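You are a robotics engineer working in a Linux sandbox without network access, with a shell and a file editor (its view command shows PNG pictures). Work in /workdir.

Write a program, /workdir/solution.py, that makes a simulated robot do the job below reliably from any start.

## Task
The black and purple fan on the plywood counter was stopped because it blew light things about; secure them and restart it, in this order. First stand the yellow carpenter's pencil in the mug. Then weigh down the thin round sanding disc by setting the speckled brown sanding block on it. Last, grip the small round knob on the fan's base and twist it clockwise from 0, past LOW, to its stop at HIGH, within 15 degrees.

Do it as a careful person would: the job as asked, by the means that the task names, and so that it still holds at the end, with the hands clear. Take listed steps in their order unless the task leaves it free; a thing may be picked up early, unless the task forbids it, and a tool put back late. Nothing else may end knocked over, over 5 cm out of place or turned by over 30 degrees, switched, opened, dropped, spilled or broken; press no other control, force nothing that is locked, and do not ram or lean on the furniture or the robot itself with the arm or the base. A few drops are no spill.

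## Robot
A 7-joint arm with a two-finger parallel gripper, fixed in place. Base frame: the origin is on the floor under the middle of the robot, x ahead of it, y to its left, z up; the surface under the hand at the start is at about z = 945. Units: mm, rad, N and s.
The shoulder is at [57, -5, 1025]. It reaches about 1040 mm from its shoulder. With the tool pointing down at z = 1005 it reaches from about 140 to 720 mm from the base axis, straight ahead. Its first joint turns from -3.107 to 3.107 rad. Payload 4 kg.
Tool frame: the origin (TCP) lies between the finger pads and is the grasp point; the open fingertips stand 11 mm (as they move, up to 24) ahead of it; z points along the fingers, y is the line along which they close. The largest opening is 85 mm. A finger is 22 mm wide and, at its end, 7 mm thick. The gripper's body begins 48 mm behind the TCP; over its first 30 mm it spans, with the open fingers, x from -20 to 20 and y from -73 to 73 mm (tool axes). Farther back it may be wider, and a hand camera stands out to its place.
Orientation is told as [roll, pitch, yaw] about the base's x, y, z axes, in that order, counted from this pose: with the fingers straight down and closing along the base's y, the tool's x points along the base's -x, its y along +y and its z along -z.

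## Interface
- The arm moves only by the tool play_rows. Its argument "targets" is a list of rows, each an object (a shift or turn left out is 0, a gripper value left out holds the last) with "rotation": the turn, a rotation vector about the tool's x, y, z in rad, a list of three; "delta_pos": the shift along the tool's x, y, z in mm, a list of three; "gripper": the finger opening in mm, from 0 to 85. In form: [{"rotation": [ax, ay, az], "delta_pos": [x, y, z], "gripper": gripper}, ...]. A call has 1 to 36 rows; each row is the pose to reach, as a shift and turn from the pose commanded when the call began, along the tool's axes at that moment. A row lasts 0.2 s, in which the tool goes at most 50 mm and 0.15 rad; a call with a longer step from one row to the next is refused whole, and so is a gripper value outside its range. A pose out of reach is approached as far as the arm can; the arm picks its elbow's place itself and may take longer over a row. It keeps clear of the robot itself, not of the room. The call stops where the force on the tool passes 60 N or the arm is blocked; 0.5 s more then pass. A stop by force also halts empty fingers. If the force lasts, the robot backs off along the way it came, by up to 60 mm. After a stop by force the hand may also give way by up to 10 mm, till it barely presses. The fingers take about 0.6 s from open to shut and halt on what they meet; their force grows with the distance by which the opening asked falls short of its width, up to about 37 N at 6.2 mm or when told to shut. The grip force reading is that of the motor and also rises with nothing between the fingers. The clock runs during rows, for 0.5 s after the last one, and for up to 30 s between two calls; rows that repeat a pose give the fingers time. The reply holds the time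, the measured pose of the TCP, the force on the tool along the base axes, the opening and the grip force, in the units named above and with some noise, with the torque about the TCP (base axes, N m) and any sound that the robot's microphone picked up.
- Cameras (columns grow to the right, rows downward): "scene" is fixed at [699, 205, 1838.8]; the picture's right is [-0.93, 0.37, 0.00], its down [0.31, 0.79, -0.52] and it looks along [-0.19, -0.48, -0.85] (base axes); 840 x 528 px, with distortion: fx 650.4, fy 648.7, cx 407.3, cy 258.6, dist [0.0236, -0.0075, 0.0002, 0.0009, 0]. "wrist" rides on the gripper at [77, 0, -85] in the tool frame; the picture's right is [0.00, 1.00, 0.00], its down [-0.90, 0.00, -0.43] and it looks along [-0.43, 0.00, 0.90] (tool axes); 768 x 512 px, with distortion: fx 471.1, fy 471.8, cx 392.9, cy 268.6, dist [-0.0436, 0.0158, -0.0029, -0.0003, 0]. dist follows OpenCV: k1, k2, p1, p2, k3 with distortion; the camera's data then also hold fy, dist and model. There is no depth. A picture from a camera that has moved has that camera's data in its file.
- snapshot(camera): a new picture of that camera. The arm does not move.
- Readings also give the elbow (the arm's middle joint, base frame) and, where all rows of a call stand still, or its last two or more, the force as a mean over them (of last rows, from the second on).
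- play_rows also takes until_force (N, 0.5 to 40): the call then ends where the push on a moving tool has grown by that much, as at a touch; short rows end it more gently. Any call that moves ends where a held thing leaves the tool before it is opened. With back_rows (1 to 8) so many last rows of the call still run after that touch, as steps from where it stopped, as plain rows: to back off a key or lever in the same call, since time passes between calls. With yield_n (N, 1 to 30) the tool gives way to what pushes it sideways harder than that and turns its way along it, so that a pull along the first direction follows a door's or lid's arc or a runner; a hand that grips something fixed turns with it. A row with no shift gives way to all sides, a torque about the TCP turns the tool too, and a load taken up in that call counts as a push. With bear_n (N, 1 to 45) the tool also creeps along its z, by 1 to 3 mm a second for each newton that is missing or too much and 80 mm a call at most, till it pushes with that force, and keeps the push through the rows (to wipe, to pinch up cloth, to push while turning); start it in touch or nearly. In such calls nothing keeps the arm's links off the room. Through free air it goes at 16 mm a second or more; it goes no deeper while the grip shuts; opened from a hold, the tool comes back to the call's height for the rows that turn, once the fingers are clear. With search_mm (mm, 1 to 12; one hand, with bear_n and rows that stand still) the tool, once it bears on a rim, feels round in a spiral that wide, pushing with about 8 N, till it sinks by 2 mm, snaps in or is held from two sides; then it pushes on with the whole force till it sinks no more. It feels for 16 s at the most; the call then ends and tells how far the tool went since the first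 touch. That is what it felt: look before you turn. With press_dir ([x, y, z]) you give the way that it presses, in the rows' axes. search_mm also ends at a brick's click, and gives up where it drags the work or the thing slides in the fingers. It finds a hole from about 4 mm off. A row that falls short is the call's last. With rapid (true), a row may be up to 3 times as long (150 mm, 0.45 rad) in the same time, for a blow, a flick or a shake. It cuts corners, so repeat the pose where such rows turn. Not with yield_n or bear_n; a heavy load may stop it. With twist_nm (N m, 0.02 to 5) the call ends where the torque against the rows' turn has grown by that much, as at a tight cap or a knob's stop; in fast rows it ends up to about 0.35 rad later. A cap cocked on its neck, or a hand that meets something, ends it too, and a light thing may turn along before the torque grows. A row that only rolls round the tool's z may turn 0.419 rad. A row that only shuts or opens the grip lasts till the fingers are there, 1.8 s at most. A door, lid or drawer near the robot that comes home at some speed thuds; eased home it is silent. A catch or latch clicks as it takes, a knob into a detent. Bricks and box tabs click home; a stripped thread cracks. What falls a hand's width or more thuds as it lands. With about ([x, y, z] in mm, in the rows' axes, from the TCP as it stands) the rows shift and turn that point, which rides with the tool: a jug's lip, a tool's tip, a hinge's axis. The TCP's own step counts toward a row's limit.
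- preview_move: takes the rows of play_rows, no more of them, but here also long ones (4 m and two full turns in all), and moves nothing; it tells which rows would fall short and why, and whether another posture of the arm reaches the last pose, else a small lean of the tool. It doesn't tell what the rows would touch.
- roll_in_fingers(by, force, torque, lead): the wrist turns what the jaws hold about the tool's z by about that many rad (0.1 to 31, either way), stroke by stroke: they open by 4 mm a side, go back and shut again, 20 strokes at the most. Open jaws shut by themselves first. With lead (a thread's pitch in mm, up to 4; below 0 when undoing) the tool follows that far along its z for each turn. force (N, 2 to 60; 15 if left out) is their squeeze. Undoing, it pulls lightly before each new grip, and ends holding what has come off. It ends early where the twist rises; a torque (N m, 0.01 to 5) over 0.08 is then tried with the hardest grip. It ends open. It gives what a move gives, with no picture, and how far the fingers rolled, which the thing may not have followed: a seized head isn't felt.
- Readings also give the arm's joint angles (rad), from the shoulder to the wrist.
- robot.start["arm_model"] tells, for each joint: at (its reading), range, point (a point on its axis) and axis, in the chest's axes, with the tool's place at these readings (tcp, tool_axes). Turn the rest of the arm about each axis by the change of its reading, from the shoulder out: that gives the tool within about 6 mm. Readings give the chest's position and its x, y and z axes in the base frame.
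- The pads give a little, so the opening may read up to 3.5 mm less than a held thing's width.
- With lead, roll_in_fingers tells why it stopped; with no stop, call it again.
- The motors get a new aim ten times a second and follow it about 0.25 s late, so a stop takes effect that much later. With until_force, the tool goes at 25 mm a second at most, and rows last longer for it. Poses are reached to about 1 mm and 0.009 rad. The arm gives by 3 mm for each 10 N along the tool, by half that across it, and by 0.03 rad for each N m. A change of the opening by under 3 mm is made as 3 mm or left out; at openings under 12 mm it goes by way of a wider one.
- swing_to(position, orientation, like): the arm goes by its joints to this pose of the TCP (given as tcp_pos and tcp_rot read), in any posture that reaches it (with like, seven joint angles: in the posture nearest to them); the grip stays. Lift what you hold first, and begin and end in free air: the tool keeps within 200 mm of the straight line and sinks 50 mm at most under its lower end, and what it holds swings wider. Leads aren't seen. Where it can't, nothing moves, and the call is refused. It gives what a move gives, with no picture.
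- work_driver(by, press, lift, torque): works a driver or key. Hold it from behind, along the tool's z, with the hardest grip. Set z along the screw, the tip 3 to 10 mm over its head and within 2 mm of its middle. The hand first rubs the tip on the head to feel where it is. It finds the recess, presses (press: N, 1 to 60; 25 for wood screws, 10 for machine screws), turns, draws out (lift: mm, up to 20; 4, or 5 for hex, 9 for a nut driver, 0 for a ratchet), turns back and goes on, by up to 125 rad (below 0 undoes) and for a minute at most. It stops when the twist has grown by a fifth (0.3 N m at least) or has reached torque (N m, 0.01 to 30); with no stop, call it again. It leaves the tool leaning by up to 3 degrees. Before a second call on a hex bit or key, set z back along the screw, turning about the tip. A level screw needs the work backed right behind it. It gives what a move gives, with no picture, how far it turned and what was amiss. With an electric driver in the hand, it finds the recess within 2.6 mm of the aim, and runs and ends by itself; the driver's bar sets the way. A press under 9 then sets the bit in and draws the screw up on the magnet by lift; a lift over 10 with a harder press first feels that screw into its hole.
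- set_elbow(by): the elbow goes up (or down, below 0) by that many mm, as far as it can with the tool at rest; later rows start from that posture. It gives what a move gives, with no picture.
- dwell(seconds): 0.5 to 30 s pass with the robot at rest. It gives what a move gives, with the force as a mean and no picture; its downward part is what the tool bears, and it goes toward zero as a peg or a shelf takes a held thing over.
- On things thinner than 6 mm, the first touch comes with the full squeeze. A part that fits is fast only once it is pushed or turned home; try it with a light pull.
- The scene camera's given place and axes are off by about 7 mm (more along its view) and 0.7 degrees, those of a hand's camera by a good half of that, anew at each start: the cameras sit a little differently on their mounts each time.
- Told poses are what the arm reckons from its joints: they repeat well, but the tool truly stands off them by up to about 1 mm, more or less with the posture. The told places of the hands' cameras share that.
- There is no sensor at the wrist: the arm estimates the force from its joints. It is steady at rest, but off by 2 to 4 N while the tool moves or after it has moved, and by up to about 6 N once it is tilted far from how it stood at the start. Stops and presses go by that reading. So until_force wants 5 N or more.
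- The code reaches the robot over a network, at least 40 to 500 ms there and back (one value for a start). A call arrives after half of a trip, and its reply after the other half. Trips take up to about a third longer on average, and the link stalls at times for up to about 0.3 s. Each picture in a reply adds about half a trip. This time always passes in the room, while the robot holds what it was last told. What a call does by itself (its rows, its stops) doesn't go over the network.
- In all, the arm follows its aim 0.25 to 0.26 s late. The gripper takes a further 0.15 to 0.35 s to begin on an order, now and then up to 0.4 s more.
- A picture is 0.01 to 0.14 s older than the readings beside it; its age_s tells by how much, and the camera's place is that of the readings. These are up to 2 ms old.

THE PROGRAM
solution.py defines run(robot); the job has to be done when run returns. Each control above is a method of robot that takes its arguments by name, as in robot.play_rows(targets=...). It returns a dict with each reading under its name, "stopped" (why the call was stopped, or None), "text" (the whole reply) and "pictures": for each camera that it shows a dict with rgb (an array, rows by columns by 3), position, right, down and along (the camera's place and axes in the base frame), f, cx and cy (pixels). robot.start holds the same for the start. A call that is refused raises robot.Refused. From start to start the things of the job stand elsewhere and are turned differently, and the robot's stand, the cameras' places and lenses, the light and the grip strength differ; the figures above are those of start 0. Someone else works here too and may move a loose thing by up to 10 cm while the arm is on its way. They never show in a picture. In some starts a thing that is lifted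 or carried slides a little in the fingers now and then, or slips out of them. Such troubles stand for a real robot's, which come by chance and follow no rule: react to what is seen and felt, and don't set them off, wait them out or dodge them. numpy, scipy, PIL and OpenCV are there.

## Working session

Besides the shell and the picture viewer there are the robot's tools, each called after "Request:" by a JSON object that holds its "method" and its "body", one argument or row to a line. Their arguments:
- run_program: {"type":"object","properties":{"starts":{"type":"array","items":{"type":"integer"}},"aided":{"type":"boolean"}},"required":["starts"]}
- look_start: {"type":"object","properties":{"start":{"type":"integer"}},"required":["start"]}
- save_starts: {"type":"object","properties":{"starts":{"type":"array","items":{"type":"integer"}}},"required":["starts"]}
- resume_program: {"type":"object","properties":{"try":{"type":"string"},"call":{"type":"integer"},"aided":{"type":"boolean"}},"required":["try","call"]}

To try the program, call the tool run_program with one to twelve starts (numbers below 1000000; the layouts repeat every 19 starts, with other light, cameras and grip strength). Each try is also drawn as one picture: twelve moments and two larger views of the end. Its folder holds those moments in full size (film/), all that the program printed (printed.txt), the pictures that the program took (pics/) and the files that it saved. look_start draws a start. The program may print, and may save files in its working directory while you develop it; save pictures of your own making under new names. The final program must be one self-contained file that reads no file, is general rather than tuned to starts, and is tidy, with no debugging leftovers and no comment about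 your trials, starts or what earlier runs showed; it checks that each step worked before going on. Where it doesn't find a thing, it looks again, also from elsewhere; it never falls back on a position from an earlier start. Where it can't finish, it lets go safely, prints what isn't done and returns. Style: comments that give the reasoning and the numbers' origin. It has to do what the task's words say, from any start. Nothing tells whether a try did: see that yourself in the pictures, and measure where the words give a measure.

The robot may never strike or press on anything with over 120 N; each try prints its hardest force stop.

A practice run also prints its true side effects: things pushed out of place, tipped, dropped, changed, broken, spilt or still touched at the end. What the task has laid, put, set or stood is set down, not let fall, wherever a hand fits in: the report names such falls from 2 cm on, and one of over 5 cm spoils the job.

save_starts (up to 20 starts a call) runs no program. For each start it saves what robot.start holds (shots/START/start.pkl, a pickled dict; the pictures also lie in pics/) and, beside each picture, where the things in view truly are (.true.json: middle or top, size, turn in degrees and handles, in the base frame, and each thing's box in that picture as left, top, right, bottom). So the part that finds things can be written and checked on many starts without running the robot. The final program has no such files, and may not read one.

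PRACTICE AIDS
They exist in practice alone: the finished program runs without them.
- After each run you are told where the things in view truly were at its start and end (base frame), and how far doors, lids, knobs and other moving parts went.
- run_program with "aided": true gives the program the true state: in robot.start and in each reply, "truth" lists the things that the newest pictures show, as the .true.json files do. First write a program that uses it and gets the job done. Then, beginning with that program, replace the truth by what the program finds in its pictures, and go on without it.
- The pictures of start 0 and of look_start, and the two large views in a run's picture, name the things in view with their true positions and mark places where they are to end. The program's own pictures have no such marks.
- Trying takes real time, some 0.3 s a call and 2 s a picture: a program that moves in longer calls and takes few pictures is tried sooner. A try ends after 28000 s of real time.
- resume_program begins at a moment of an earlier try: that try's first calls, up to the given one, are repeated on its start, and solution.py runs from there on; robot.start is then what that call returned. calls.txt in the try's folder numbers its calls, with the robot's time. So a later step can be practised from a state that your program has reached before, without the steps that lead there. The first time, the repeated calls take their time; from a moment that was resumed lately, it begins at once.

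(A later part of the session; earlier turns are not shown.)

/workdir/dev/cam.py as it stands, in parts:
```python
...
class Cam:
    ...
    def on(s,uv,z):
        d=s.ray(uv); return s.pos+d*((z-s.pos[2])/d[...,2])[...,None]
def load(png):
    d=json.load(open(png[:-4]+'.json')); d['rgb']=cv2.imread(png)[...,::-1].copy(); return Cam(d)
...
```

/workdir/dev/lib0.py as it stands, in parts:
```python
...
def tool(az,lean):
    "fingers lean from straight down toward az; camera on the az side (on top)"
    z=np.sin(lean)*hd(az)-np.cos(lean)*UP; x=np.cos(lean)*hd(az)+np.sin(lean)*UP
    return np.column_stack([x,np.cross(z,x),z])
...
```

View /workdir/dev/m1.png

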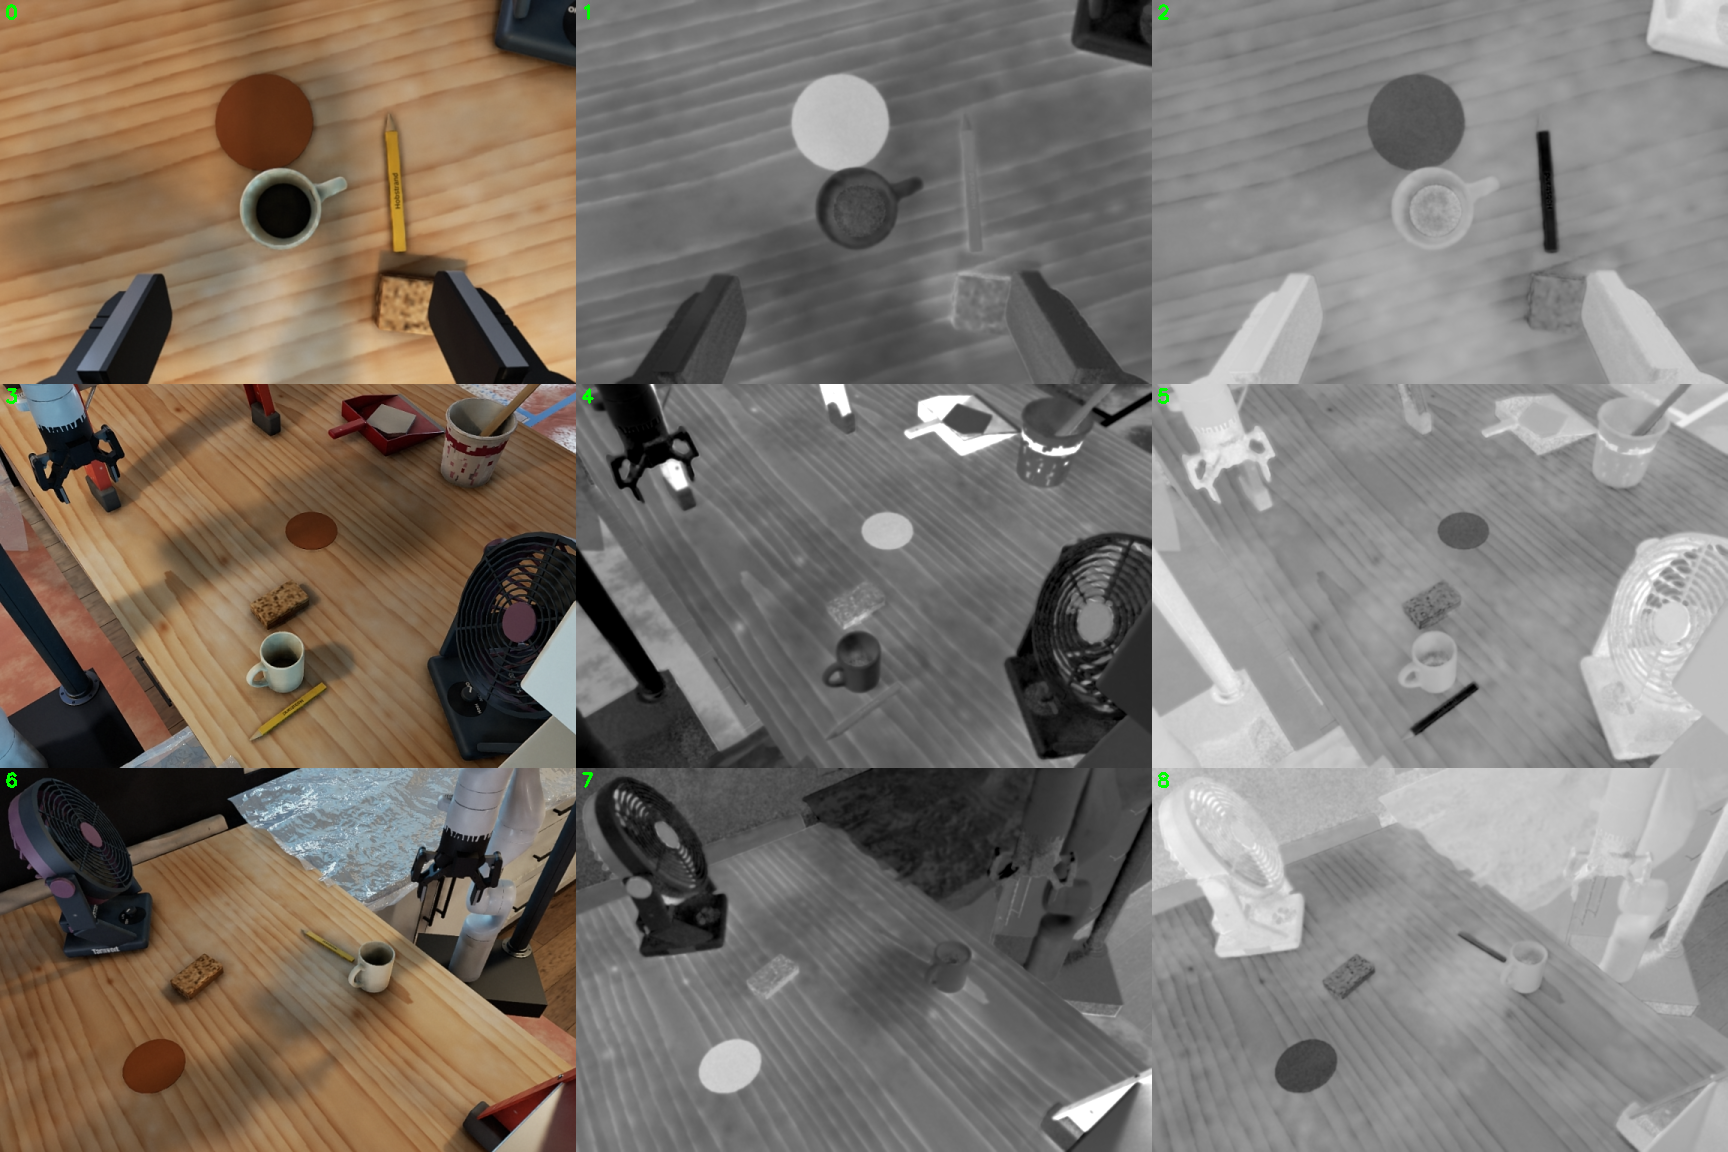

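```bash
cd /workdir; mkdir -p src; cat > src/a_base.py <<'E'
"""Stand the pencil in the mug, set the sanding block on the disc, turn the fan to HIGH.

The scene camera tells roughly where things are. The wrist camera measures each
one again just before the hand acts on it, and checks the result afterwards.
Units are mm, rad, N and s; places are in the base frame unless said otherwise.
"""
import itertools
from collections import namedtuple

import cv2
import numpy as np
from scipy.optimize import least_squares
from scipy.spatial.transform import Rotation

deg = np.radians
UP = np.array([0.0, 0.0, 1.0])

COUNTER = 945.0                                 # height of the counter, as given

# Sizes of the things, measured on them.
PENCIL = np.array([130.0, 15.0, 7.0])           # the yellow part
PENCIL_POINT = 20.0                             # bare wood and lead beyond it
BLOCK = np.array([110.0, 62.0, 30.0])
DISC_RADIUS, DISC_THICKNESS = 62.5, 2.0
MUG_RADIUS, MUG_BORE, MUG_HEIGHT, MUG_FLOOR = 39.0, 35.0, 95.0, 8.0
MUG_HANDLE = 77.0                               # from the mug's axis to the handle's back

# The fan, in its own axes: from the counter under the knob, x to its back, y to the left.
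DIAL_RADIUS, DIAL_HEIGHT = 35.0, 35.0           # the black plate round the knob
KNOB_RADIUS, KNOB_WAIST, KNOB_TOP = 14.0, 55.0, 64.0
KNOB_TRAVEL = deg(120)                          # from 0 to the stop at HIGH
FAN_PIVOT = np.array([58.0, 0.0, 256.0])        # the head tilts about this point
FAN_RADIUS = 141.0

# Where a thing is: the middle of its footprint, and the heading of its length,
# of the mug's handle or of the fan's back. The fan's head also has a tilt.
Spot = namedtuple("Spot", "at yaw tilt", defaults=(0.0, 0.0))
Pose = namedtuple("Pose", "p R")                # TCP, and the tool's axes as columns


class Unfinished(Exception):
    """The job can't go on; the message says why."""


# ---------------------------------------------------------------- geometry

def heading(angle):
    angle = np.asarray(angle, float)
    return np.stack([np.cos(angle), np.sin(angle), np.zeros_like(angle)], -1)


def bearing(v):
    return np.arctan2(v[1], v[0])


def wrap(angle, period=2 * np.pi):
    return (angle + period / 2) % period - period / 2


def turn(vector):
    return Rotation.from_rotvec(vector).as_matrix()


def turn_between(a, b):
    """Rotation vector that takes the axes a to the axes b, told in the axes a."""
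    return Rotation.from_matrix(a.T @ b).as_rotvec()


def place(points, spot):
    """Points given in a thing's own axes, in the base frame."""
    return np.asarray(points, float) @ turn(spot.yaw * UP).T + spot.at


def tool_axes(azimuth, lean):
    """Fingers that close level and lean from straight down toward the azimuth.

    The camera is on the azimuth's side: on top of the hand if the lean is
    positive, under it if it is negative.
    """
    x = np.cos(lean) * heading(azimuth) + np.sin(lean) * UP
    z = np.sin(lean) * heading(azimuth) - np.cos(lean) * UP
    return np.column_stack([x, np.cross(z, x), z])


def backed(pose, by):
    return Pose(pose.p - by * pose.R[:, 2], pose.R)


def raised(pose, by):
    return Pose(pose.p + by * UP, pose.R)


E
cat > src/c_arm.py <<'E'
# ---------------------------------------------------------------- clearance

def fingertip(opening):
    """How far the fingertips stand ahead of the TCP.

    They swing on 57 mm links: 24 mm when nearly shut, 11 mm when fully open.
    """
    return 24.0 - 0.93 * (57.0 - np.sqrt(57.0 ** 2 - (opening / 2 - 5.0) ** 2))


def hand_balls(opening):
    """Balls (x, y, z, radius in the tool frame) that fill the hand's measured outline."""
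    tip, pad = fingertip(opening), opening / 2
    side = [(x, pad + 3.5, tip - 4, 4) for x in (-7, 0, 7)]
    side += [(x, pad + 7, tip - back, 7) for x in (-5, 5) for back in (18, 30)]
    side += [(x, pad + 21, tip - 46, 10) for x in (-5, 5)]            # finger joint
    side += [(0, 55 + pad / 6, z, 13) for z in (tip - 70, tip - 92)]  # knuckle
    side += [(0, 22, z, 22) for z in (-70, -92)]                      # palm
    side += [(-42, 6, z, 17) for z in (-94, -108)]                    # box opposite the camera
    side += [(79, 10, -100, 18), (58, 28, -153, 20)]                  # camera, sensor bar
    side = np.array(side, float)
    stem = [(0, 0, -z, 39) for z in (130, 165, 200)] + [(0, 0, -z, 52) for z in (240, 275, 310)]
    return np.vstack([side, side * [1, -1, 1, 1], stem])


def outside(excess):
    """Distance from a solid, given by how much a point exceeds each of its half sizes."""
    return np.linalg.norm(np.maximum(excess, 0), axis=1) + np.minimum(excess.max(axis=1), 0)


def box_gap(points, middle, half):
    return outside(np.abs(points - middle) - half)


def drum_gap(points, middle, axis, radius, half):
    along = (points - middle) @ axis
    across = np.linalg.norm(points - middle - along[:, None] * axis, axis=1)
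    return outside(np.c_[across - radius, np.abs(along) - half])


def gap_to(name, spot, points):
    """Distance of each point from the named thing."""
    own = (points - spot.at) @ turn(spot.yaw * UP)
    if name == "block":
        return box_gap(own, BLOCK * UP / 2, BLOCK / 2)
    if name == "mug":
        return np.minimum(drum_gap(own, MUG_HEIGHT / 2 * UP, UP, MUG_RADIUS, MUG_HEIGHT / 2),
                          box_gap(own, [MUG_HANDLE - 20, 0, 55], [20, 8, 33]))
    if name == "standing pencil":               # whichever way it leans over the rim
        return drum_gap(own, 128 * UP, UP, 58, 33)
    own[:, 1] = np.abs(own[:, 1])               # the fan is symmetrical
    return np.min([drum_gap(own, FAN_PIVOT + 8 * fan_axis(spot.tilt), fan_axis(spot.tilt), FAN_RADIUS, 48),
                   box_gap(own, [60, 0, 17], [102, 100, 18]),         # base
                   box_gap(own, [22, 107, 62], [42, 15, 30]),         # yoke, which spreads upward
                   box_gap(own, [40, 130, 120], [38, 20, 32]),
                   box_gap(own, [55, 150, 215], [32, 18, 68])], axis=0)


def fan_axis(tilt):
    """From the front of the fan's head to its back, in the fan's axes."""
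    return np.array([np.cos(tilt), 0.0, -np.sin(tilt)])


# ---------------------------------------------------------------- the arm

class Arm:
    """Moves the hand, and works out which postures reach a pose."""

    LEVEL = np.diag([-1.0, 1.0, -1.0])          # the tool's axes at roll = pitch = yaw = 0

    def __init__(self, robot):
        self.robot = robot
        self.reading = robot.start
        self.aim = self.pose                    # rows count from the commanded pose
        model, chest = robot.start["arm_model"], np.array(robot.start["chest position"])
        self.zero = np.array(model["at"])
        self.points = np.array(model["point"]) + chest
        self.axes = np.array(model["axis"])
        self.tool = Pose(model["tcp"] + chest, np.array(model["tool_axes"]).T)
        self.shoulder = np.append(self.points[0, :2], self.points[1, 2])
        self.upper, self.fore, self.hand = np.linalg.norm(
            np.diff([*self.points[1::2], self.tool.p], axis=0), axis=1)
        self.limit = np.array(model["range"])[:, 1]

    @property
    def pose(self):
        R = Rotation.from_euler("xyz", self.reading["tcp_rot"]).as_matrix() @ self.LEVEL
        return Pose(np.array(self.reading["tcp_pos"], float), R)

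    @property
    def joints(self):
        return np.array(self.reading["joint angles"], float)

    @property
    def opening(self):
        return self.reading["grip_width"]

    def skeleton(self, joints):
        """The tool's pose and a point on each joint, in this posture."""
        R, shift, points = np.eye(3), np.zeros(3), []
        for step, point in zip(turn(self.axes * (joints - self.zero)[:, None]), self.points):
            points.append(R @ point + shift)
            shift = shift + R @ (point - step @ point)
            R = R @ step
        return Pose(R @ self.tool.p + shift, R @ self.tool.R), np.array(points)

    def postures(self, pose):
        """The two elbow-up postures at this pose (wrist bent either way), or None."""
        wrist = pose.p - self.hand * pose.R[:, 2] - self.shoulder
        cosine = (wrist @ wrist - self.upper ** 2 - self.fore ** 2) / (2 * self.upper * self.fore)
        if not np.cos(self.limit[3] - 0.08) < cosine < np.cos(0.3):
            return None
        elbow, swivel = np.arccos(cosine), bearing(wrist)
        lift = (np.arctan2(np.hypot(*wrist[:2]), wrist[2])
                - np.arctan2(self.fore * np.sin(elbow), self.upper + self.fore * cosine))
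        # With all joints at zero the tool points up, turned by half a turn.
        M = (turn(swivel * UP) @ turn([0, lift + elbow, 0])).T @ pose.R @ np.diag([-1.0, -1.0, 1.0])
        first, last = -np.arctan2(M[1, 2], M[0, 2]), -np.arctan2(M[2, 1], -M[2, 0])
        bend = np.arccos(np.clip(M[2, 2], -1, 1))
        return np.array([[swivel, lift, 0, elbow, first, bend, last],
                         [swivel, lift, 0, elbow, wrap(first + np.pi), -bend, wrap(last + np.pi)]])

    def track(self, poses):
        """Postures in which to run through these poses, with their strain; or None."""
        both = [self.postures(pose) for pose in poses]
        if any(pair is None for pair in both):
            return None
        best = None
        for joints in np.unwrap(both, axis=0).transpose(1, 0, 2):
            # An upper arm that leans back would meet the camera's post behind the robot.
            if (np.abs(joints) > self.limit - 0.12).any() or joints[:, 1].min() < -0.15:
                continue
            # Strain: twisted wrist joints, a straight wrist, a stretched elbow.
            strain = ((np.abs(joints[:, [4, 6]]).max(axis=0) / 2.5) ** 4).sum()
            strain += max(0, 1 - np.abs(joints[:, 5]).min() / 0.35)
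            strain += max(0, 1.5 - joints[:, 3].min() / 0.4)
            if best is None or strain < best[1]:
                best = joints, strain
        return best

    def _take(self, reading, aim):
        self.reading = reading
        reached = not reading["stopped"] and np.linalg.norm(self.pose.p - aim.p) < 8
        self.aim = aim if reached else self.pose
        return reached

    def follow(self, poses, opening=None, **guards):
        """Run through the poses, a row each; tells whether the last one was reached."""
        for first in range(0, len(poses), 36):
            part, rows = poses[first:first + 36], []
            for pose in part:
                rows.append({"rotation": turn_between(self.aim.R, pose.R).tolist(),
                             "delta_pos": ((pose.p - self.aim.p) @ self.aim.R).tolist()})
                if opening is not None:
                    rows[-1]["gripper"] = float(opening)
            if not self._take(self.robot.play_rows(targets=rows, **guards), part[-1]):
                return False
        return True

    def move(self, pose, step=25.0, **options):
        """Go straight to the pose, by at most step mm and 0.1 rad a row."""
        (p, R), twist = self.aim, turn_between(self.aim.R, pose.R)
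        rows = int(max(np.linalg.norm(pose.p - p) / step, np.linalg.norm(twist) / 0.1)) + 1
        return self.follow([Pose(p + t * (pose.p - p), R @ turn(t * twist))
                            for t in np.arange(1, rows + 1) / rows], **options)

    def ease(self, by):
        """Rise out of a touch. In free air the reading is the commanded pose again."""
        self.move(raised(self.aim, by), step=5)
        self.aim = self.pose

    def grip(self, opening):
        """Set the fingers and wait for them; gives the opening that they reach."""
        self.follow([self.aim] * 4, opening)
        return self.opening

    def swing(self, joints, pose=None):
        """Go to this posture by the joints; tells whether it got there."""
        pose = pose or self.skeleton(joints)[0]
        angles = Rotation.from_matrix(pose.R @ self.LEVEL).as_euler("xyz")
        try:
            reading = self.robot.swing_to(position=pose.p.tolist(), orientation=angles.tolist(),
                                          like=joints.tolist())
        except self.robot.Refused:
            return False
        return self._take(reading, pose)


E
cat > dev/ladder.py <<'E'
import sys,json; sys.path.insert(0,'/workdir/dev')
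from cam import *
for i in (13,17):
    c=load(f'shots/{i}/pics/000_scene.png')
    k=[o for o in json.load(open(f'shots/{i}/pics/000_scene.true.json'))['things'] if 'dial' in o['name']][0]['centre']
    pts={13:[(128,522),(258,472)],17:[(698-588,882-370),(842-588,820-370)]}[i]
    for x,y in pts: print(i,(c.on(np.array([x/.7,(y-370)/.7]),945)-[k[0],k[1],0]).round())
    print('post',c.on(np.array([{13:62,17:5}[i]/.7,({13:665,17:700}[i]-370)/.7]),740).round())
E
python3 dev/ladder.py
```

```text
13 [-270.  898.  945.]
13 [216. 904. 945.]
post [-39. 164. 740.]
17 [-279.  907.  945.]
17 [222. 914. 945.]
post [-15. 168. 740.]
```

```bash
cd /workdir; cat > src/d_job.py <<'E'
# ---------------------------------------------------------------- the job

# One way to do a step: the poses that the hand runs through (it swings to the
# first), the finger opening on the way, how much it is disliked, and its settings.
Way = namedtuple("Way", "poses opening cost how")


class Job:
    TRIES = 5
    TOUCH = 6.0     # N; the force estimate is up to 4 N off while the arm moves
    BUMP = 10.0     # N; ends an approach that meets something

    def __init__(self, robot):
        self.robot, self.arm = robot, Arm(robot)
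        self.eyes = Eyes(robot)
        self.spots = {}                         # where each thing was last seen
        self.load = np.zeros((0, 4))            # balls that fill what the hand holds
        self.pencil_in_mug = False
        self.todo = ["stand the pencil in the mug", "set the block on the disc", "turn the knob to HIGH"]

    # ------------------------------------------------------------ planning

    def obstacles(self):
        things = {name: self.spots[name] for name in ("fan", "mug", "block") if name in self.spots}
        if self.pencil_in_mug and "mug" in things:
            things["standing pencil"] = things["mug"]
        return things

    def gaps(self, joints, opening, pose=None):
        """Clearance of the hand, its load and the forearm from each obstacle."""
        reckoned, points = self.arm.skeleton(joints)
        pose = pose or reckoned
        balls = np.vstack([hand_balls(opening), self.load])
        middles = np.vstack([balls[:, :3] @ pose.R.T + pose.p, np.linspace(points[3], points[5], 6)])
        radii = np.append(balls[:, 3], np.full(6, 52.0))
        gaps = {name: (gap_to(name, spot, middles) - radii).min() for name, spot in self.obstacles().items()}
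        gaps["counter"] = (middles[:, 2] - radii).min() - COUNTER
        return gaps

    def rank(self, ways, ignore=(), least=5.0):
        """The ways that the arm can take, best first, each with its first posture."""
        middle = np.mean([spot.at for spot in self.spots.values()] or [self.arm.aim.p], axis=0)
        ranked = []
        for way in ways:
            track = self.arm.track(way.poses)
            if track is None:
                continue
            joints, strain = track
            gap = min([gap for q, pose in zip(joints, way.poses)
                       for name, gap in self.gaps(q, way.opening, pose).items()
                       if name not in (*ignore, "counter")], default=np.inf)
            if gap < least:
                continue
            # The room among the things is known to be free, so the wrist should stay there.
            stray = np.linalg.norm((backed(way.poses[-1], self.arm.hand).p - middle)[:2])
            cost = (way.cost + strain + 4 * max(0, 1 - gap / 30) + max(0, stray - 300) / 150
                    + 0.08 * np.abs(joints[0] - self.arm.joints).max())
            ranked.append((cost, way, joints[0]))
        return [entry[1:] for entry in sorted(ranked, key=lambda entry: entry[0])]

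    def leg_is_free(self, start, end, wanted):
        line = [self.arm.skeleton(q)[0].p for q in (start, end)]
        along = line[1] - line[0]
        for joints in np.linspace(start, end, int(np.abs(end - start).max() / 0.06) + 2):
            p = self.arm.skeleton(joints)[0].p
            share = np.clip((p - line[0]) @ along / (along @ along + 1), 0, 1)
            # Inside the bounds of swing_to, so that it has no cause for a detour of its own.
            if np.linalg.norm(p - line[0] - share * along) > 170 or p[2] < min(line[0][2], line[1][2]) - 40:
                return False
            if any(gap < wanted[name] for name, gap in self.gaps(joints, self.arm.opening).items()):
                return False
        return True

    def travel(self, goal, pose):
        """Swing to a posture: straight if that is free, else by way of raised ones."""
        arm = self.arm
        start = arm.joints
        ends = [self.gaps(q, arm.opening) for q in (start, goal)]
        wanted = {name: min(45, ends[0][name] - 4, ends[1][name] - 4) for name in ends[0]}
        upright = arm.postures(arm.pose)
        upright = start if upright is None else min(upright, key=lambda q: np.abs(q - start)[4:].sum())
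        routes = [[goal]]
        for lift, elbow in ((None, None), (0.2, 1.2), (0.0, 1.5), (0.0, 1.1), (0.4, 0.8), (0.0, 1.9)):
            vias = np.linspace(upright, goal, 3)
            if lift is not None:
                vias[:, 1:4] = lift, 0, elbow
            routes += [[*vias[list(pick)], goal] for pick in ((0,), (1,), (2,), (0, 2), (0, 1, 2))]
        routes.sort(key=lambda route: (np.abs(np.diff([start, *route], axis=0)).max(axis=1) + 0.3).sum())
        for route in routes:
            if all(self.leg_is_free(a, b, wanted) for a, b in zip([start, *route], route)):
                return all(arm.swing(q) for q in route[:-1]) and arm.swing(goal, pose)
        return False

    def take(self, ways, **limits):
        """Go to the beginning of the best way that can be reached, and give that way."""
        for way, joints in self.rank(ways, **limits)[:6]:
            if self.travel(joints, way.poses[0]):
                return way
            if self.lost_load():
                break
        return None

    def lost_load(self):
        return False

    def radial(self, point):
        return bearing(point - self.arm.shoulder)

    # ------------------------------------------------------------ looking

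    def see(self, name, camera="wrist"):
        """Take a picture and give the named thing's spot in it, or None."""
        found = self.eyes.look(camera)
        self.spots.update(found)
        return found.get(name)

    def views(self, point, distance, tilts):
        """Ways to hold the wrist camera so that it shows the point above the fingers."""
        for swivel, tilt in itertools.product((0, 0.6, -0.6, 1.2, -1.2, 1.8, -1.8), tilts):
            azimuth = self.radial(point) + swivel
            sight = tool_axes(azimuth, tilt)[:, 2]
            R = tool_axes(azimuth, tilt + CAMERA_PITCH - 0.1)
            pose = Pose(point - distance * sight - R @ CAMERA_PLACE, R)
            yield Way([pose], self.arm.opening, abs(tilt - tilts[0]) + 0.3 * abs(swivel), None)

    def inspect(self, name):
        """Look at a thing from above; if it isn't there, find it anew."""
        for distance in (330, 420, 480):
            if name in self.spots and self.take(self.views(self.spots[name].at, distance, (0, 0.25, -0.25, 0.5, 0.75)),
                                                least=30):
                if self.see(name):
                    return self.spots[name]
            self.see(name, "scene")
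        raise Unfinished(f"the {name} was not found")

    # ------------------------------------------------------------ pencil

    def pencil_grasp(self, spot, end, lean, opening):
        """The fingers' lower corners pinch the pencil 22 mm from one end, 1 mm over the counter."""
        azimuth = spot.yaw + end
        R = tool_axes(azimuth, lean)
        corner = spot.at - (PENCIL[0] / 2 - 22) * heading(azimuth) + UP
        grasp = Pose(corner - R @ [-11, 0, fingertip(PENCIL[1])], R)
        near = raised(grasp, 12)
        return Way([backed(near, 80), backed(near, 40), near, grasp], opening,
                   abs(lean - deg(42)) * 3 + (36 - opening) / 20, (end, lean, opening))

    def pick_pencil(self):
        arm = self.arm
        spot = self.inspect("pencil")
        way = self.take([self.pencil_grasp(spot, *how) for how in itertools.product(
            (0, np.pi), deg([25, 33, 42, 50]), (36, 27))], least=2)
        if way is None:
            raise Unfinished("there is no room to grasp the pencil")
        print('pencil way', way.how)
        arm.grip(way.opening)
        spot = self.see("pencil")
        way = self.pencil_grasp(spot, *way.how)
        arm.move(way.poses[0])
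        arm.move(way.poses[2], step=5, until_force=self.BUMP)
        self.see("pencil")
        arm.move(raised(way.poses[3], -6), step=1.5, until_force=self.TOUCH)
        floor = arm.pose.p[2]
        print('touch', floor - way.poses[3].p[2], arm.reading['contact_force'], arm.reading['stopped'])
        arm.ease(8)
        grasp = raised(way.poses[3], floor - way.poses[3].p[2] + 2)
        arm.move(grasp, step=3)
        print('at', arm.pose.p - grasp.p)
        print('grip', arm.grip(0))
        arm.move(raised(grasp, 15), step=5)
        arm.move(raised(grasp, 70), step=15)
        print('lifted', arm.opening, arm.reading['stopped'])
        lean = way.how[1]
        self.along = np.array([np.cos(lean), 0, np.sin(lean)])
        self.pinch = np.array([-11, 0, 24]) + 2.5 * np.array([np.sin(lean), 0, -np.cos(lean)])
        self.load = np.array([[*(self.pinch + s * self.along), 8] for s in range(-40, 130, 15)])
        self.see("pencil")

    def pencil_drop(self, mug, azimuth, slant):
        """Lower the pencil's far end into the mug; its top slants away from the hand."""
        R = tool_axes(azimuth, np.arctan2(self.along[2], self.along[0]) + slant - np.pi / 2)
        end = R @ (self.pinch + 128 * self.along)
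        over = Pose(mug.at + (MUG_HEIGHT + 25) * UP - end, R)
        down = Pose(mug.at + MUG_FLOOR * UP + MUG_HEIGHT / 2 * np.tan(slant) * heading(azimuth) - end, R)
        peek = Pose(over.p + 75 * heading(azimuth) + 15 * UP, R)
        return Way([peek, over, raised(down, -20)], 40, abs(slant - deg(10)) * 3, (azimuth, slant))

    def insert_pencil(self):
        arm = self.arm
        mug = self.spots["mug"]
        way = self.take([self.pencil_drop(mug, *how) for how in itertools.product(
            deg(np.arange(0, 360, 15)), deg([10, 18]))], ignore=["mug"])
        print('drop way', way.how)
        mug = self.see("mug") or mug
        way = self.pencil_drop(mug, *way.how)
        arm.move(way.poses[1])
        over, down = way.poses[1:]
        arm.move(Pose((over.p + down.p) / 2, over.R), step=5, until_force=self.TOUCH)
        self.see("mug")
        arm.move(raised(down, -8), step=2.5, until_force=self.TOUCH)
        print('touch', arm.pose.p - down.p, arm.reading['contact_force'], arm.reading['stopped'])
        self.see("mug")
        arm.grip(40)
        self.load = self.load[:0]
        self.pencil_in_mug = True
        arm.move(backed(arm.aim, 100), step=15)
        self.inspect("mug")

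    # ------------------------------------------------------------ block

    def block_pose(self, at, azimuth, lean):
        """The pads hold the block's middle by its long sides, 5 mm over what it lies on."""
        height = 5 + fingertip(BLOCK[1]) * np.cos(lean) + 11 * np.sin(lean)
        return Pose(at + height * UP - 5 * np.sin(lean) * heading(azimuth), tool_axes(azimuth, lean))

    def block_grasp(self, spot, end, lean):
        grasp = self.block_pose(spot.at, spot.yaw + end, lean)
        return Way([backed(grasp, 110), backed(grasp, 55), raised(grasp, 60), grasp], 85,
                   abs(lean - deg(45)) * 2, (end, lean))

    def block_drop(self, disc, azimuth, lean, height):
        down = self.block_pose(disc.at + DISC_THICKNESS * UP, azimuth, lean)
        over = raised(down, height)
        peek = Pose(over.p - 150 * heading(azimuth), over.R)
        return Way([peek, Pose((peek.p + over.p) / 2, over.R), over, raised(down, height / 2), backed(down, 90), down],
                   85, height / 200, (azimuth, lean, height))

    def block_drops(self, lean):
        disc = self.spots["disc"]
        return [self.block_drop(disc, self.radial(disc.at) + swivel, lean, height)
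                for swivel in deg(np.arange(-90, 91, 15)) for height in (70, 180)]

    def pick_block(self):
        arm = self.arm
        arm.grip(85)
        self.inspect("disc")
        spot = self.inspect("block")
        leans = [lean for lean in deg([0, 15, 30, 38, 45, 53]) if self.rank(self.block_drops(lean), ignore=["block"])]
        way = self.take([self.block_grasp(spot, *how) for how in itertools.product((0, np.pi), leans)],
                        ignore=["block"], least=2)
        if way is None:
            raise Unfinished("there is no room to grasp the block")
        print('block way', way.how)
        spot = self.see("block")
        way = self.block_grasp(spot, *way.how)
        arm.move(way.poses[0])
        arm.move(way.poses[-1], step=5, until_force=self.BUMP)
        self.see("block")
        print('grip', arm.grip(0))
        arm.move(raised(way.poses[-1], 60), step=10)
        print('lifted', arm.opening, arm.reading['stopped'])
        corners = np.array([(x, y, 0) for x in (-38, 0, 38) for y in (-14, 14)]) + [0, 0, 15]
        self.load = np.c_[(place(corners, spot) - way.poses[-1].p) @ way.poses[-1].R, np.full(6, 22)]
        del self.spots["block"]
        self.lean = way.how[1]

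    def set_block(self):
        arm = self.arm
        way = self.take(self.block_drops(self.lean))
        print('drop way', way.how)
        disc = self.see("disc") or self.spots["disc"]
        self.spots.pop("block", None)
        way = self.block_drop(disc, *way.how)
        down = way.poses[-1]
        arm.move(way.poses[2])
        arm.move(raised(down, 25))
        arm.move(raised(down, -8), step=2, until_force=self.TOUCH)
        print('touch', arm.pose.p - down.p, arm.reading['contact_force'], arm.reading['stopped'])
        self.see("disc")
        arm.grip(85)
        self.load = self.load[:0]
        arm.move(backed(arm.aim, 100), step=15)
        self.see("block")
        self.inspect("disc")

    # ------------------------------------------------------------ knob

    def knob_pose(self, fan, swivel, lean):
        """The pads hold the knob's waist 12 mm ahead of the TCP, which keeps the hand far out."""
        R = tool_axes(fan.yaw + swivel, lean)
        return Pose(fan.at + KNOB_WAIST * UP - 12 * R[:, 2], R)

    def knob_stroke(self, fan, first, last, lean):
        arc = [self.knob_pose(fan, swivel, lean) for swivel in np.linspace(first, last, 5)]
        return Way([raised(backed(arc[0], 70), 10), *arc, backed(arc[-1], 70)], 50,
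                   (deg(44) - (first - last)) * 3 + abs(first + last) + abs(lean - deg(75)) * 3, (first, last, lean))

    def turn_knob(self):
        arm = self.arm
        fan = self.spots["fan"]
        self.take(self.views(fan.at + 120 * UP, 480, (0.8, 0.6, 1.0)), least=80)
        fan = self.see("fan") or fan
        arm.grip(50)
        ways = [self.knob_stroke(fan, first, first - span, lean) for span in deg([44, 32, 22])
                for first in deg([30, 22, 14, 6]) for lean in deg([68, 75, 82])]
        way = self.take(ways, least=3)
        first, last, lean = way.how
        print('knob way', np.degrees(way.how))
        fan = self.see("fan") or fan
        left = KNOB_TRAVEL + deg(3)
        arm.move(self.knob_pose(fan, first, lean), step=5, until_force=self.BUMP)
        while left > 0.01:
            span = min(left, first - last)
            self.see("fan")
            print('grip', arm.grip(0), arm.reading['contact_force'])
            arc = [self.knob_pose(fan, s, lean) for s in np.linspace(first, first - span, int(span / 0.04) + 2)]
            arm.follow(arc[1:], twist_nm=0.5)
            print('arc', arm.reading['stopped'], arm.reading['contact_force'], arm.reading['moment'], arm.reading['joint angles'], arm.pose.p - arc[-1].p)
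            left -= span
            arm.grip(50)
            self.see("fan")
            if left > 0.01:
                arm.follow(arc[::-1])
                print('back', arm.reading['stopped'], arm.reading['joint angles'], arm.pose.p - arc[0].p)
        arm.move(raised(backed(arm.aim, 70), 10), step=10)
        self.see("fan")
        self.take(self.views(fan.at + 120 * UP, 480, (0.8, 0.6, 1.0)), least=80)


def run(robot):
    job = Job(robot)
    job.see("fan", "scene")
    job.inspect("mug")
    job.pick_pencil()
    job.insert_pencil()
    job.pick_block()
    job.set_block()
    job.turn_knob()
E
cat > dev/truth_eyes.py <<'E'
CAMERA_PLACE = np.array([77.0, 0.0, -84.0])
CAMERA_PITCH = np.arctan2(0.43, 0.90)
class Eyes:
    def __init__(self, robot):
        self.robot = robot
        sc = {5: -55, 10: -55, 18: -55, 7: 90}
    def look(self, camera):
        r = self.robot.snapshot(camera=camera); out = {}
        for o in r['truth']:
            n = o['name'].split()[-1]; c = np.array([*o['centre'][:2], COUNTER]); y = deg(o.get('yaw', 0))
            if n == 'pencil':
                out[n] = Spot(c - 10 * heading(y), y); print('     ', o['name'], o['centre'], o['yaw'], o['tilt'])
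            if n in ('block', 'disc'): out[n] = Spot(c, y)
            if n == 'mug': out[n] = Spot(c - 19 * heading(y), y)
            if n == 'dial':
                room = {(143, -867): -38, (192, -916): -45, (156, -880): -45, (562, 714): 90}
                k = min(room, key=lambda k: np.hypot(k[0] - c[0], k[1] - c[1]))
                out['fan'] = Spot(c, deg(-28 + (room[k] if np.hypot(k[0] - c[0], k[1] - c[1]) < 20 else 0)), deg(27))
                if o['now'] > 0.5: print('      knob', o['now'], o['centre'])
        return out
E
cat > dev/wrap.py <<'E'


# ---- development logging
import pickle as _pk, traceback as _tb, builtins as _bi
_inner = run
_lines = []
def print(*a): _lines.append(' '.join(np.array2string(x, precision=1, suppress_small=True) if isinstance(x, np.ndarray) else str(x) for x in a))
class _Log:
    def __init__(s, robot): s._r = robot; s.start = robot.start; s.Refused = robot.Refused; s.log = [('start', {}, robot.start)]
    def __getattr__(s, name):
        def call(**kw):
            try: r = getattr(s._r, name)(**kw)
            except s._r.Refused as e:
                print('   REFUSED', name, str(e)[:200]); raise
            s.log.append((name, kw, r))
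            extra = [l for l in r['text'].split('\n') if not l.startswith(('time', 'tcp', 'contact', 'moment', 'grip', 'joint', 'elbow', 'chest', 'mean', 'pictures'))]
            if name != 'snapshot' and (r['stopped'] or extra): print('   #', len(s.log) - 1, name, r.get('time'), r['stopped'], extra)
            if name == 'swing_to': print('   #', len(s.log) - 1, 'swing', r['time'], r['joint angles'])
            return r
        return call
def run(robot):
    w = _Log(robot)
    try: _inner(w)
    except Exception: print(_tb.format_exc()); _bi.print('CRASH', _tb.format_exc()[-300:])
    for name, kw, r in w.log:
        for p in r.get('pictures', {}).values():
            p['png'] = cv2.imencode('.png', p['rgb'])[1]; p['rgb'] = None
    _pk.dump(w.log, open('log.pkl', 'wb')); open('out.txt', 'w').write('\n'.join(_lines) + '\n')
E
python3 - <<'E'
# room heading for the turned stands, from the wood counter's edge in the layouts
import sys,json; sys.path.insert(0,'/workdir/dev')
from cam import *
for i,pts in {5:[(998-588,610-370),(1030-588,738-370)],10:[(387,215),(500,362)],18:[(1500-1176,860-740),(1740-1176,935-740)],7:[(40,950-740),(250,1085-740)],4:[(376,590-370),(432,738-370)]}.items():
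    c=load(f'/workdir/shots/{i}/pics/000_scene.png'); a,b=c.on(np.array(pts)/.7,945); print(i,np.degrees(np.arctan2(*(b-a)[1::-1])))
E
```

```text
5 41.519837186806484
10 48.07084428917442
18 40.92086527103721
7 -2.9713532510713945
4 89.61095342708066
```

```bash
cd /workdir; sed -i 's/(143, -867): -38, (192, -916): -45, (156, -880): -45, (562, 714): 90/(143, -867): -48, (192, -916): -43, (156, -880): -48, (562, 714): 88/' dev/truth_eyes.py
cat src/a_base.py dev/truth_eyes.py src/c_arm.py src/d_job.py dev/wrap.py > solution.py
python3 - <<'E'
import sys,pickle,time; sys.path.insert(0,'/workdir')
import solution as S, numpy as np
class R: pass
r=R(); r.start=pickle.load(open('shots/3/start.pkl','rb')); a=S.Arm(r); print(a.upper,a.fore,a.hand)
rng=np.random.default_rng(0)
for _ in range(4):
    P=S.Pose(np.array([500,-200,1100.])+rng.normal(0,80,3),S.tool_axes(rng.normal(),rng.normal(0,.6)))
    for q in a.postures(P):
        p=a.skeleton(q)[0]; print(q.round(2),(p.p-P.p).round(1),S.turn_between(p.R,P.R).round(3))
E
```

```text
420.87201142390074 314.40302161397875 309.50042003202515
[-0.35  0.76  0.    0.43  0.18  2.23  0.54] [ 0.3  1.4 -0.1] [-0.  0.  0.]
[-0.35  0.76  0.    0.43 -2.96 -2.23 -2.6 ] [ 0.1  0.5 -0. ] [ 0. -0.  0.]
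Traceback (most recent call last):
  File "<stdin>", line 8, in <module>
TypeError: 'NoneType' object is not iterable
```

Request:
{"method": "run_program", "body": {
  "starts": [3],
  "aided": true
}}

```text
start 3: the program ran to its end; ended at 133 s after 57 calls; force stops 0; side effects: none; picture: runs/009_start3/film.png
truly, at the start (base frame, mm): carpenter pencil middle [409.0, -255.0, 948.0], turned -97.0 degrees; mug middle [442.0, 73.0, 992.0], turned -42.0 degrees; sanding block middle [481.0, -245.0, 960.0], turned -86.0 degrees; spare sanding disc middle [734.0, -210.0, 946.0], turned 120.0 degrees; jobsite fan speed dial middle [560.0, -512.0, 995.0], turned to 0.0 degrees (shut 0.0, open 120.0)
truly, at the end (base frame, mm): carpenter pencil middle [438.0, 108.0, 1023.0], turned 69.0 degrees; mug middle [442.0, 73.0, 992.0], turned -42.0 degrees; sanding block middle [735.0, -210.0, 962.0], turned -32.0 degrees; spare sanding disc middle [734.0, -210.0, 946.0], turned 120.0 degrees; jobsite fan speed dial middle [560.0, -512.0, 995.0], turned to 0.0 degrees (shut 0.0, open 120.0); jobsite fan rotor middle [611.0, -539.0, 1201.0], turned to 0.0 degrees (shut 0.0, open 360.0); jobsite fan head middle [618.0, -543.0, 1197.0], turned to 27.0 degrees (shut -20.0, open 60.0); jobsite fan middle [613.0, -540.0, 1083.0], turned -118.0 degrees
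truly, parts that move: jobsite fan speed dial turns from 0 (shut) to 120 (open) degrees: 0 at the start, 0 to 0 on the way, 0 at the end; jobsite fan rotor turns from 0 (shut) to 360 (open) degrees: 0 at the start, 0 to 0 on the way, 0 at the end; jobsite fan head turns from -20 (shut) to 60 (open) degrees: 27 at the start, 27 to 27 on the way, 27 at the end; jobsite fan battery release catch turns from 0 (shut) to 14 (open) degrees: -0 at the start, -0 to -0 on the way, -0 at the end
CRASH line 651, in run
    try: _inner(w)
         ~~~~~~^^^
  File "solution.py", line 628, in run
    job.turn_knob()
    ~~~~~~~~~~~~~^^
  File "solution.py", line 597, in turn_knob
    first, last, lean = way.how
                        ^^^^^^^
AttributeError: 'NoneType' object has no attribute 'how'
```

```bash
cd /workdir; cat $(ls -d runs/*start3 | tail -1)/out.txt | cut -c1-230
```

```text
      carpenter pencil [409.0, -255.0, 948.0] -97.0 0
   # 2 swing 6.6 [-0.024, -0.11, 0.061, 1.623, -0.269, 1.419, 0.93]
      carpenter pencil [409.0, -255.0, 948.0] -97.0 0
   # 4 swing 10.8 [-0.538, -0.084, 0.07, 1.599, 0.007, 1.283, -0.007]
      carpenter pencil [409.0, -255.0, 948.0] -97.0 0
   # 6 swing 19.1 [-0.953, 0.616, -0.014, 1.052, -0.288, 1.791, 2.37]
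pencil way (3.141592653589793, np.float64(0.4363323129985824), 36)
      carpenter pencil [409.0, -255.0, 948.0] -97.0 0
      carpenter pencil [409.0, -255.0, 948.0] -97.0 0
   # 12 play_rows 30.9 stopped in row 13: the force on the tool changed by as much as was asked; the commanded pose now lies on the row's line, as far along as the tool got ["stopped in row 13: the force on the tool changed by as 
touch -2.0539557515159004 [1.4, 0.8, 2.8] stopped in row 13: the force on the tool changed by as much as was asked; the commanded pose now lies on the row's line, as far along as the tool got
at [ 0.6  0.4 -0.5]
grip 15.1
lifted 14.8 None
      carpenter pencil [410.0, -255.0, 1019.0] -97.0 0
   REFUSED swing_to it found no way there; nothing moved
   # 19 swing 51.5 [-0.77, -0.059, 0.012, 1.813, -0.92, 1.672, -1.272]
drop way (np.float64(4.1887902047863905), np.float64(0.17453292519943295))
      carpenter pencil [399.0, 37.0, 1173.0] 60.0 84
      carpenter pencil [435.0, 98.0, 1092.0] 60.0 84
   # 24 play_rows 64.3 stopped in row 29: the force on the tool changed by as much as was asked; the commanded pose now lies on the row's line, as far along as the tool got ["stopped in row 29: the force on the tool changed by as 
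touch [0.5 0.3 0.7] [-0.7, -0.2, 2.6] stopped in row 29: the force on the tool changed by as much as was asked; the commanded pose now lies on the row's line, as far along as the tool got
      carpenter pencil [433.0, 95.0, 1027.0] 59.0 83
   # 28 swing 71.6 [-0.497, 0.005, -0.201, 1.494, -0.447, 1.56, -0.503]
   # 29 swing 74.5 [0.194, 0.12, -0.037, 1.325, 0.002, 1.606, -0.003]
      carpenter pencil [438.0, 108.0, 1023.0] 69.0 69
   # 32 swing 80.2 [-0.293, 0.675, 0.042, 0.546, -0.035, 1.578, 0.014]
      carpenter pencil [438.0, 108.0, 1023.0] 69.0 69
   # 34 swing 83.9 [-0.476, 0.051, 0.058, 1.47, -0.005, 1.271, 0.007]
      carpenter pencil [438.0, 108.0, 1023.0] 69.0 69
   # 36 swing 91.5 [0.141, 0.321, 0.012, 1.772, 0.834, 1.255, -1.991]
block way (0, np.float64(0.7853981633974483))
      carpenter pencil [438.0, 108.0, 1023.0] 69.0 69
      carpenter pencil [438.0, 108.0, 1023.0] 69.0 69
grip 61.9
lifted 61.9 None
   # 43 swing 106.1 [-0.049, 0.234, -0.023, 1.92, 0.969, 0.464, -1.312]
drop way (np.float64(-0.5637039886045577), np.float64(0.7853981633974483), 70)
      carpenter pencil [438.0, 108.0, 1023.0] 69.0 69
   # 47 play_rows 114.2 stopped in row 17: the force on the tool changed by as much as was asked; the commanded pose now lies on the row's line, as far along as the tool got ["stopped in row 17: the force on the tool changed by as
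touch [-0.   0.5 -0.2] [-1.2, 0.3, 0.9] stopped in row 17: the force on the tool changed by as much as was asked; the commanded pose now lies on the row's line, as far along as the tool got
      carpenter pencil [438.0, 108.0, 1023.0] 69.0 69
      carpenter pencil [438.0, 108.0, 1023.0] 69.0 69
   # 52 swing 123.8 [-0.312, 0.67, -0.033, 0.553, 0.026, 1.573, -0.007]
      carpenter pencil [438.0, 108.0, 1023.0] 69.0 69
   # 54 swing 129.8 [0.173, 0.213, 0.031, 1.4, 1.138, 1.522, -1.588]
      carpenter pencil [438.0, 108.0, 1023.0] 69.0 69
Traceback (most recent call last):
  File "solution.py", line 651, in run
    try: _inner(w)
         ~~~~~~^^^
  File "solution.py", line 628, in run
    job.turn_knob()
    ~~~~~~~~~~~~~^^
  File "solution.py", line 597, in turn_knob
    first, last, lean = way.how
                        ^^^^^^^
AttributeError: 'NoneType' object has no attribute 'how'
```

```bash
cd /workdir; cat > dev/fake.py <<'E'
import sys,pickle,json,time,importlib.util; import numpy as np
from scipy.spatial.transform import Rotation
def module(path):
    sp=importlib.util.spec_from_file_location('S',path); S=importlib.util.module_from_spec(sp); sp.loader.exec_module(S); return S
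class Fake:
    class Refused(Exception): pass
    def __init__(s,S,i,shift=None):
        s.S=S; s.start=pickle.load(open(f'/workdir/shots/{i}/start.pkl','rb')); s.arm=S.Arm(s); s.q=s.arm.joints; s.P=s.arm.pose; s.w=85
        s.T=json.load(open(f'/workdir/shots/{i}/pics/000_scene.true.json'))['things']; s.path=[]; s.swings=0; s.rad=0
    def out(s):
        return dict(tcp_pos=s.P.p.tolist(),tcp_rot=Rotation.from_matrix(s.P.R@s.arm.LEVEL).as_euler('xyz').tolist(),stopped=None,grip_width=s.w,contact_force=[0,0,0],moment=[0,0,0],text='',time=0,truth=s.T,**{'joint angles':s.q.round(2).tolist()})
    def snapshot(s,camera): return s.out()
    def swing_to(s,position,orientation,like):
        for q in np.linspace(s.q,like,20): s.path.append(q)
        s.swings+=1; s.rad+=np.abs(s.q-like).max()
        s.q=np.array(like); s.P=s.S.Pose(np.array(position),Rotation.from_euler('xyz',orientation).as_matrix()@s.arm.LEVEL); return s.out()
    def play_rows(s,targets,**kw):
        P0=s.P
        for r in targets:
            s.P=s.S.Pose(P0.p+P0.R@r['delta_pos'],P0.R@s.S.turn(r['rotation'])); s.w=max(15,r.get('gripper',s.w))
            qq=s.arm.postures(s.P)
            if qq is not None: s.q=min(qq,key=lambda q:np.abs(q-s.q).sum()); s.path.append(s.q)
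        return s.out()
    def ladder(s):
        "least gap of hand/arm to a rough model of the ladder"
        S=s.S; k=np.array([o for o in s.T if 'dial' in o['name']][0]['centre'],float); k[2]=945
        room={(143,-867):-48,(192,-916):-43,(156,-880):-48,(562,714):88}.get((k[0],k[1]),0)
        Rm=S.turn(np.radians(room)*S.UP); g=1e9; B=S.hand_balls(85); top=0
        for q in s.path:
            P,pts=s.arm.skeleton(q); X=np.vstack([B[:,:3]@P.R.T+P.p,np.linspace(pts[3],pts[5],5)]); r=np.r_[B[:,3],[52]*5]
            X=(X-k)@Rm; d=np.maximum(880+0.25*X[:,2]-X[:,1],0); d=np.hypot(d,np.maximum(-300-X[:,0],0)); g=min(g,(d-r).min())
            top=max(top,(X[:,2]+945+r)[X[:,1]-r<10].max(initial=0))
        return round(g),round(top)
E
cat src/a_base.py dev/truth_eyes.py src/c_arm.py src/d_job.py > dev/S.py
python3 - <<'E'
import sys; sys.path.insert(0,'/workdir/dev')
from fake import *
S=module('/workdir/dev/S.py'); S.print=lambda *a:None
f=Fake(S,3); j=S.Job(f); j.see('fan'); fan=j.spots['fan']
for lean in (68,75,82):
  for sw in (30,22,14,0,-22):
    P=j.knob_pose(fan,np.radians(sw),np.radians(lean)); q=j.arm.postures(P)[1]
    B=S.hand_balls(50); g=S.gap_to('fan',fan,B[:,:3]@P.R.T+P.p)-B[:,3]; o=np.argsort(g)
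    o2=[i for i in o if B[i,2]<-40][0]
    print(lean,sw,q.round(2),g[o[0]].round(1),B[o[0]].round(),g[o2].round(1),B[o2].round())
E
```

```text
68 30 [-1.2   0.83  0.    1.39  1.7  -1.08 -1.02] -0.7 [  0.  59. -49.  13.] -0.7 [  0.  59. -49.  13.]
68 22 [-1.17  0.76  0.    1.55  1.54 -0.95 -0.93] 6.0 [  0.  59. -49.  13.] 6.0 [  0.  59. -49.  13.]
68 14 [-1.12  0.7   0.    1.68  1.34 -0.82 -0.81] 7.8 [-7. 28. 17.  4.] 16.5 [  0.  59. -49.  13.]
68 0 [-1.    0.62  0.    1.85  0.85 -0.65 -0.53] 7.8 [-7. 28. 17.  4.] 20.9 [  79.   10. -100.   18.]
68 -22 [-0.74  0.59  0.    1.92 -0.22 -0.57  0.14] 6.0 [  0. -59. -49.  13.] 6.0 [  0. -59. -49.  13.]
75 30 [-1.22  0.88  0.    1.43  1.56 -1.17 -0.87] -1.7 [  0.  59. -49.  13.] -1.7 [  0.  59. -49.  13.]
75 22 [-1.19  0.81  0.    1.59  1.39 -1.05 -0.76] 6.7 [  0.  59. -49.  13.] 6.7 [  0.  59. -49.  13.]
75 14 [-1.14  0.75  0.    1.73  1.17 -0.96 -0.62] 8.0 [-7. 28. 17.  4.] 17.8 [  0.  59. -49.  13.]
75 0 [-1.02  0.68  0.    1.91  0.7  -0.85 -0.36] 8.0 [-7. 28. 17.  4.] 26.8 [  0. -59. -49.  13.]
75 -22 [-0.74  0.65  0.    1.99 -0.18 -0.81  0.09] 6.7 [  0. -59. -49.  13.] 6.7 [  0. -59. -49.  13.]
82 30 [-1.24  0.94  0.    1.45  1.45 -1.26 -0.75] -2.2 [  0.  59. -49.  13.] -2.2 [  0.  59. -49.  13.]
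82 22 [-1.2   0.87  0.    1.62  1.27 -1.18 -0.62] 7.2 [  0.  59. -49.  13.] 7.2 [  0.  59. -49.  13.]
82 14 [-1.16  0.82  0.    1.76  1.06 -1.12 -0.49] 8.4 [-7. 28. 17.  4.] 15.7 [  0.  59. -49.  13.]
82 0 [-1.03  0.76  0.    1.94  0.62 -1.06 -0.25] 8.4 [-7. 28. 17.  4.] 21.2 [  0.  59. -49.  13.]
82 -22 [-0.74  0.74  0.    2.03 -0.15 -1.06  0.06] 7.2 [  0. -59. -49.  13.] 7.2 [  0. -59. -49.  13.]
```

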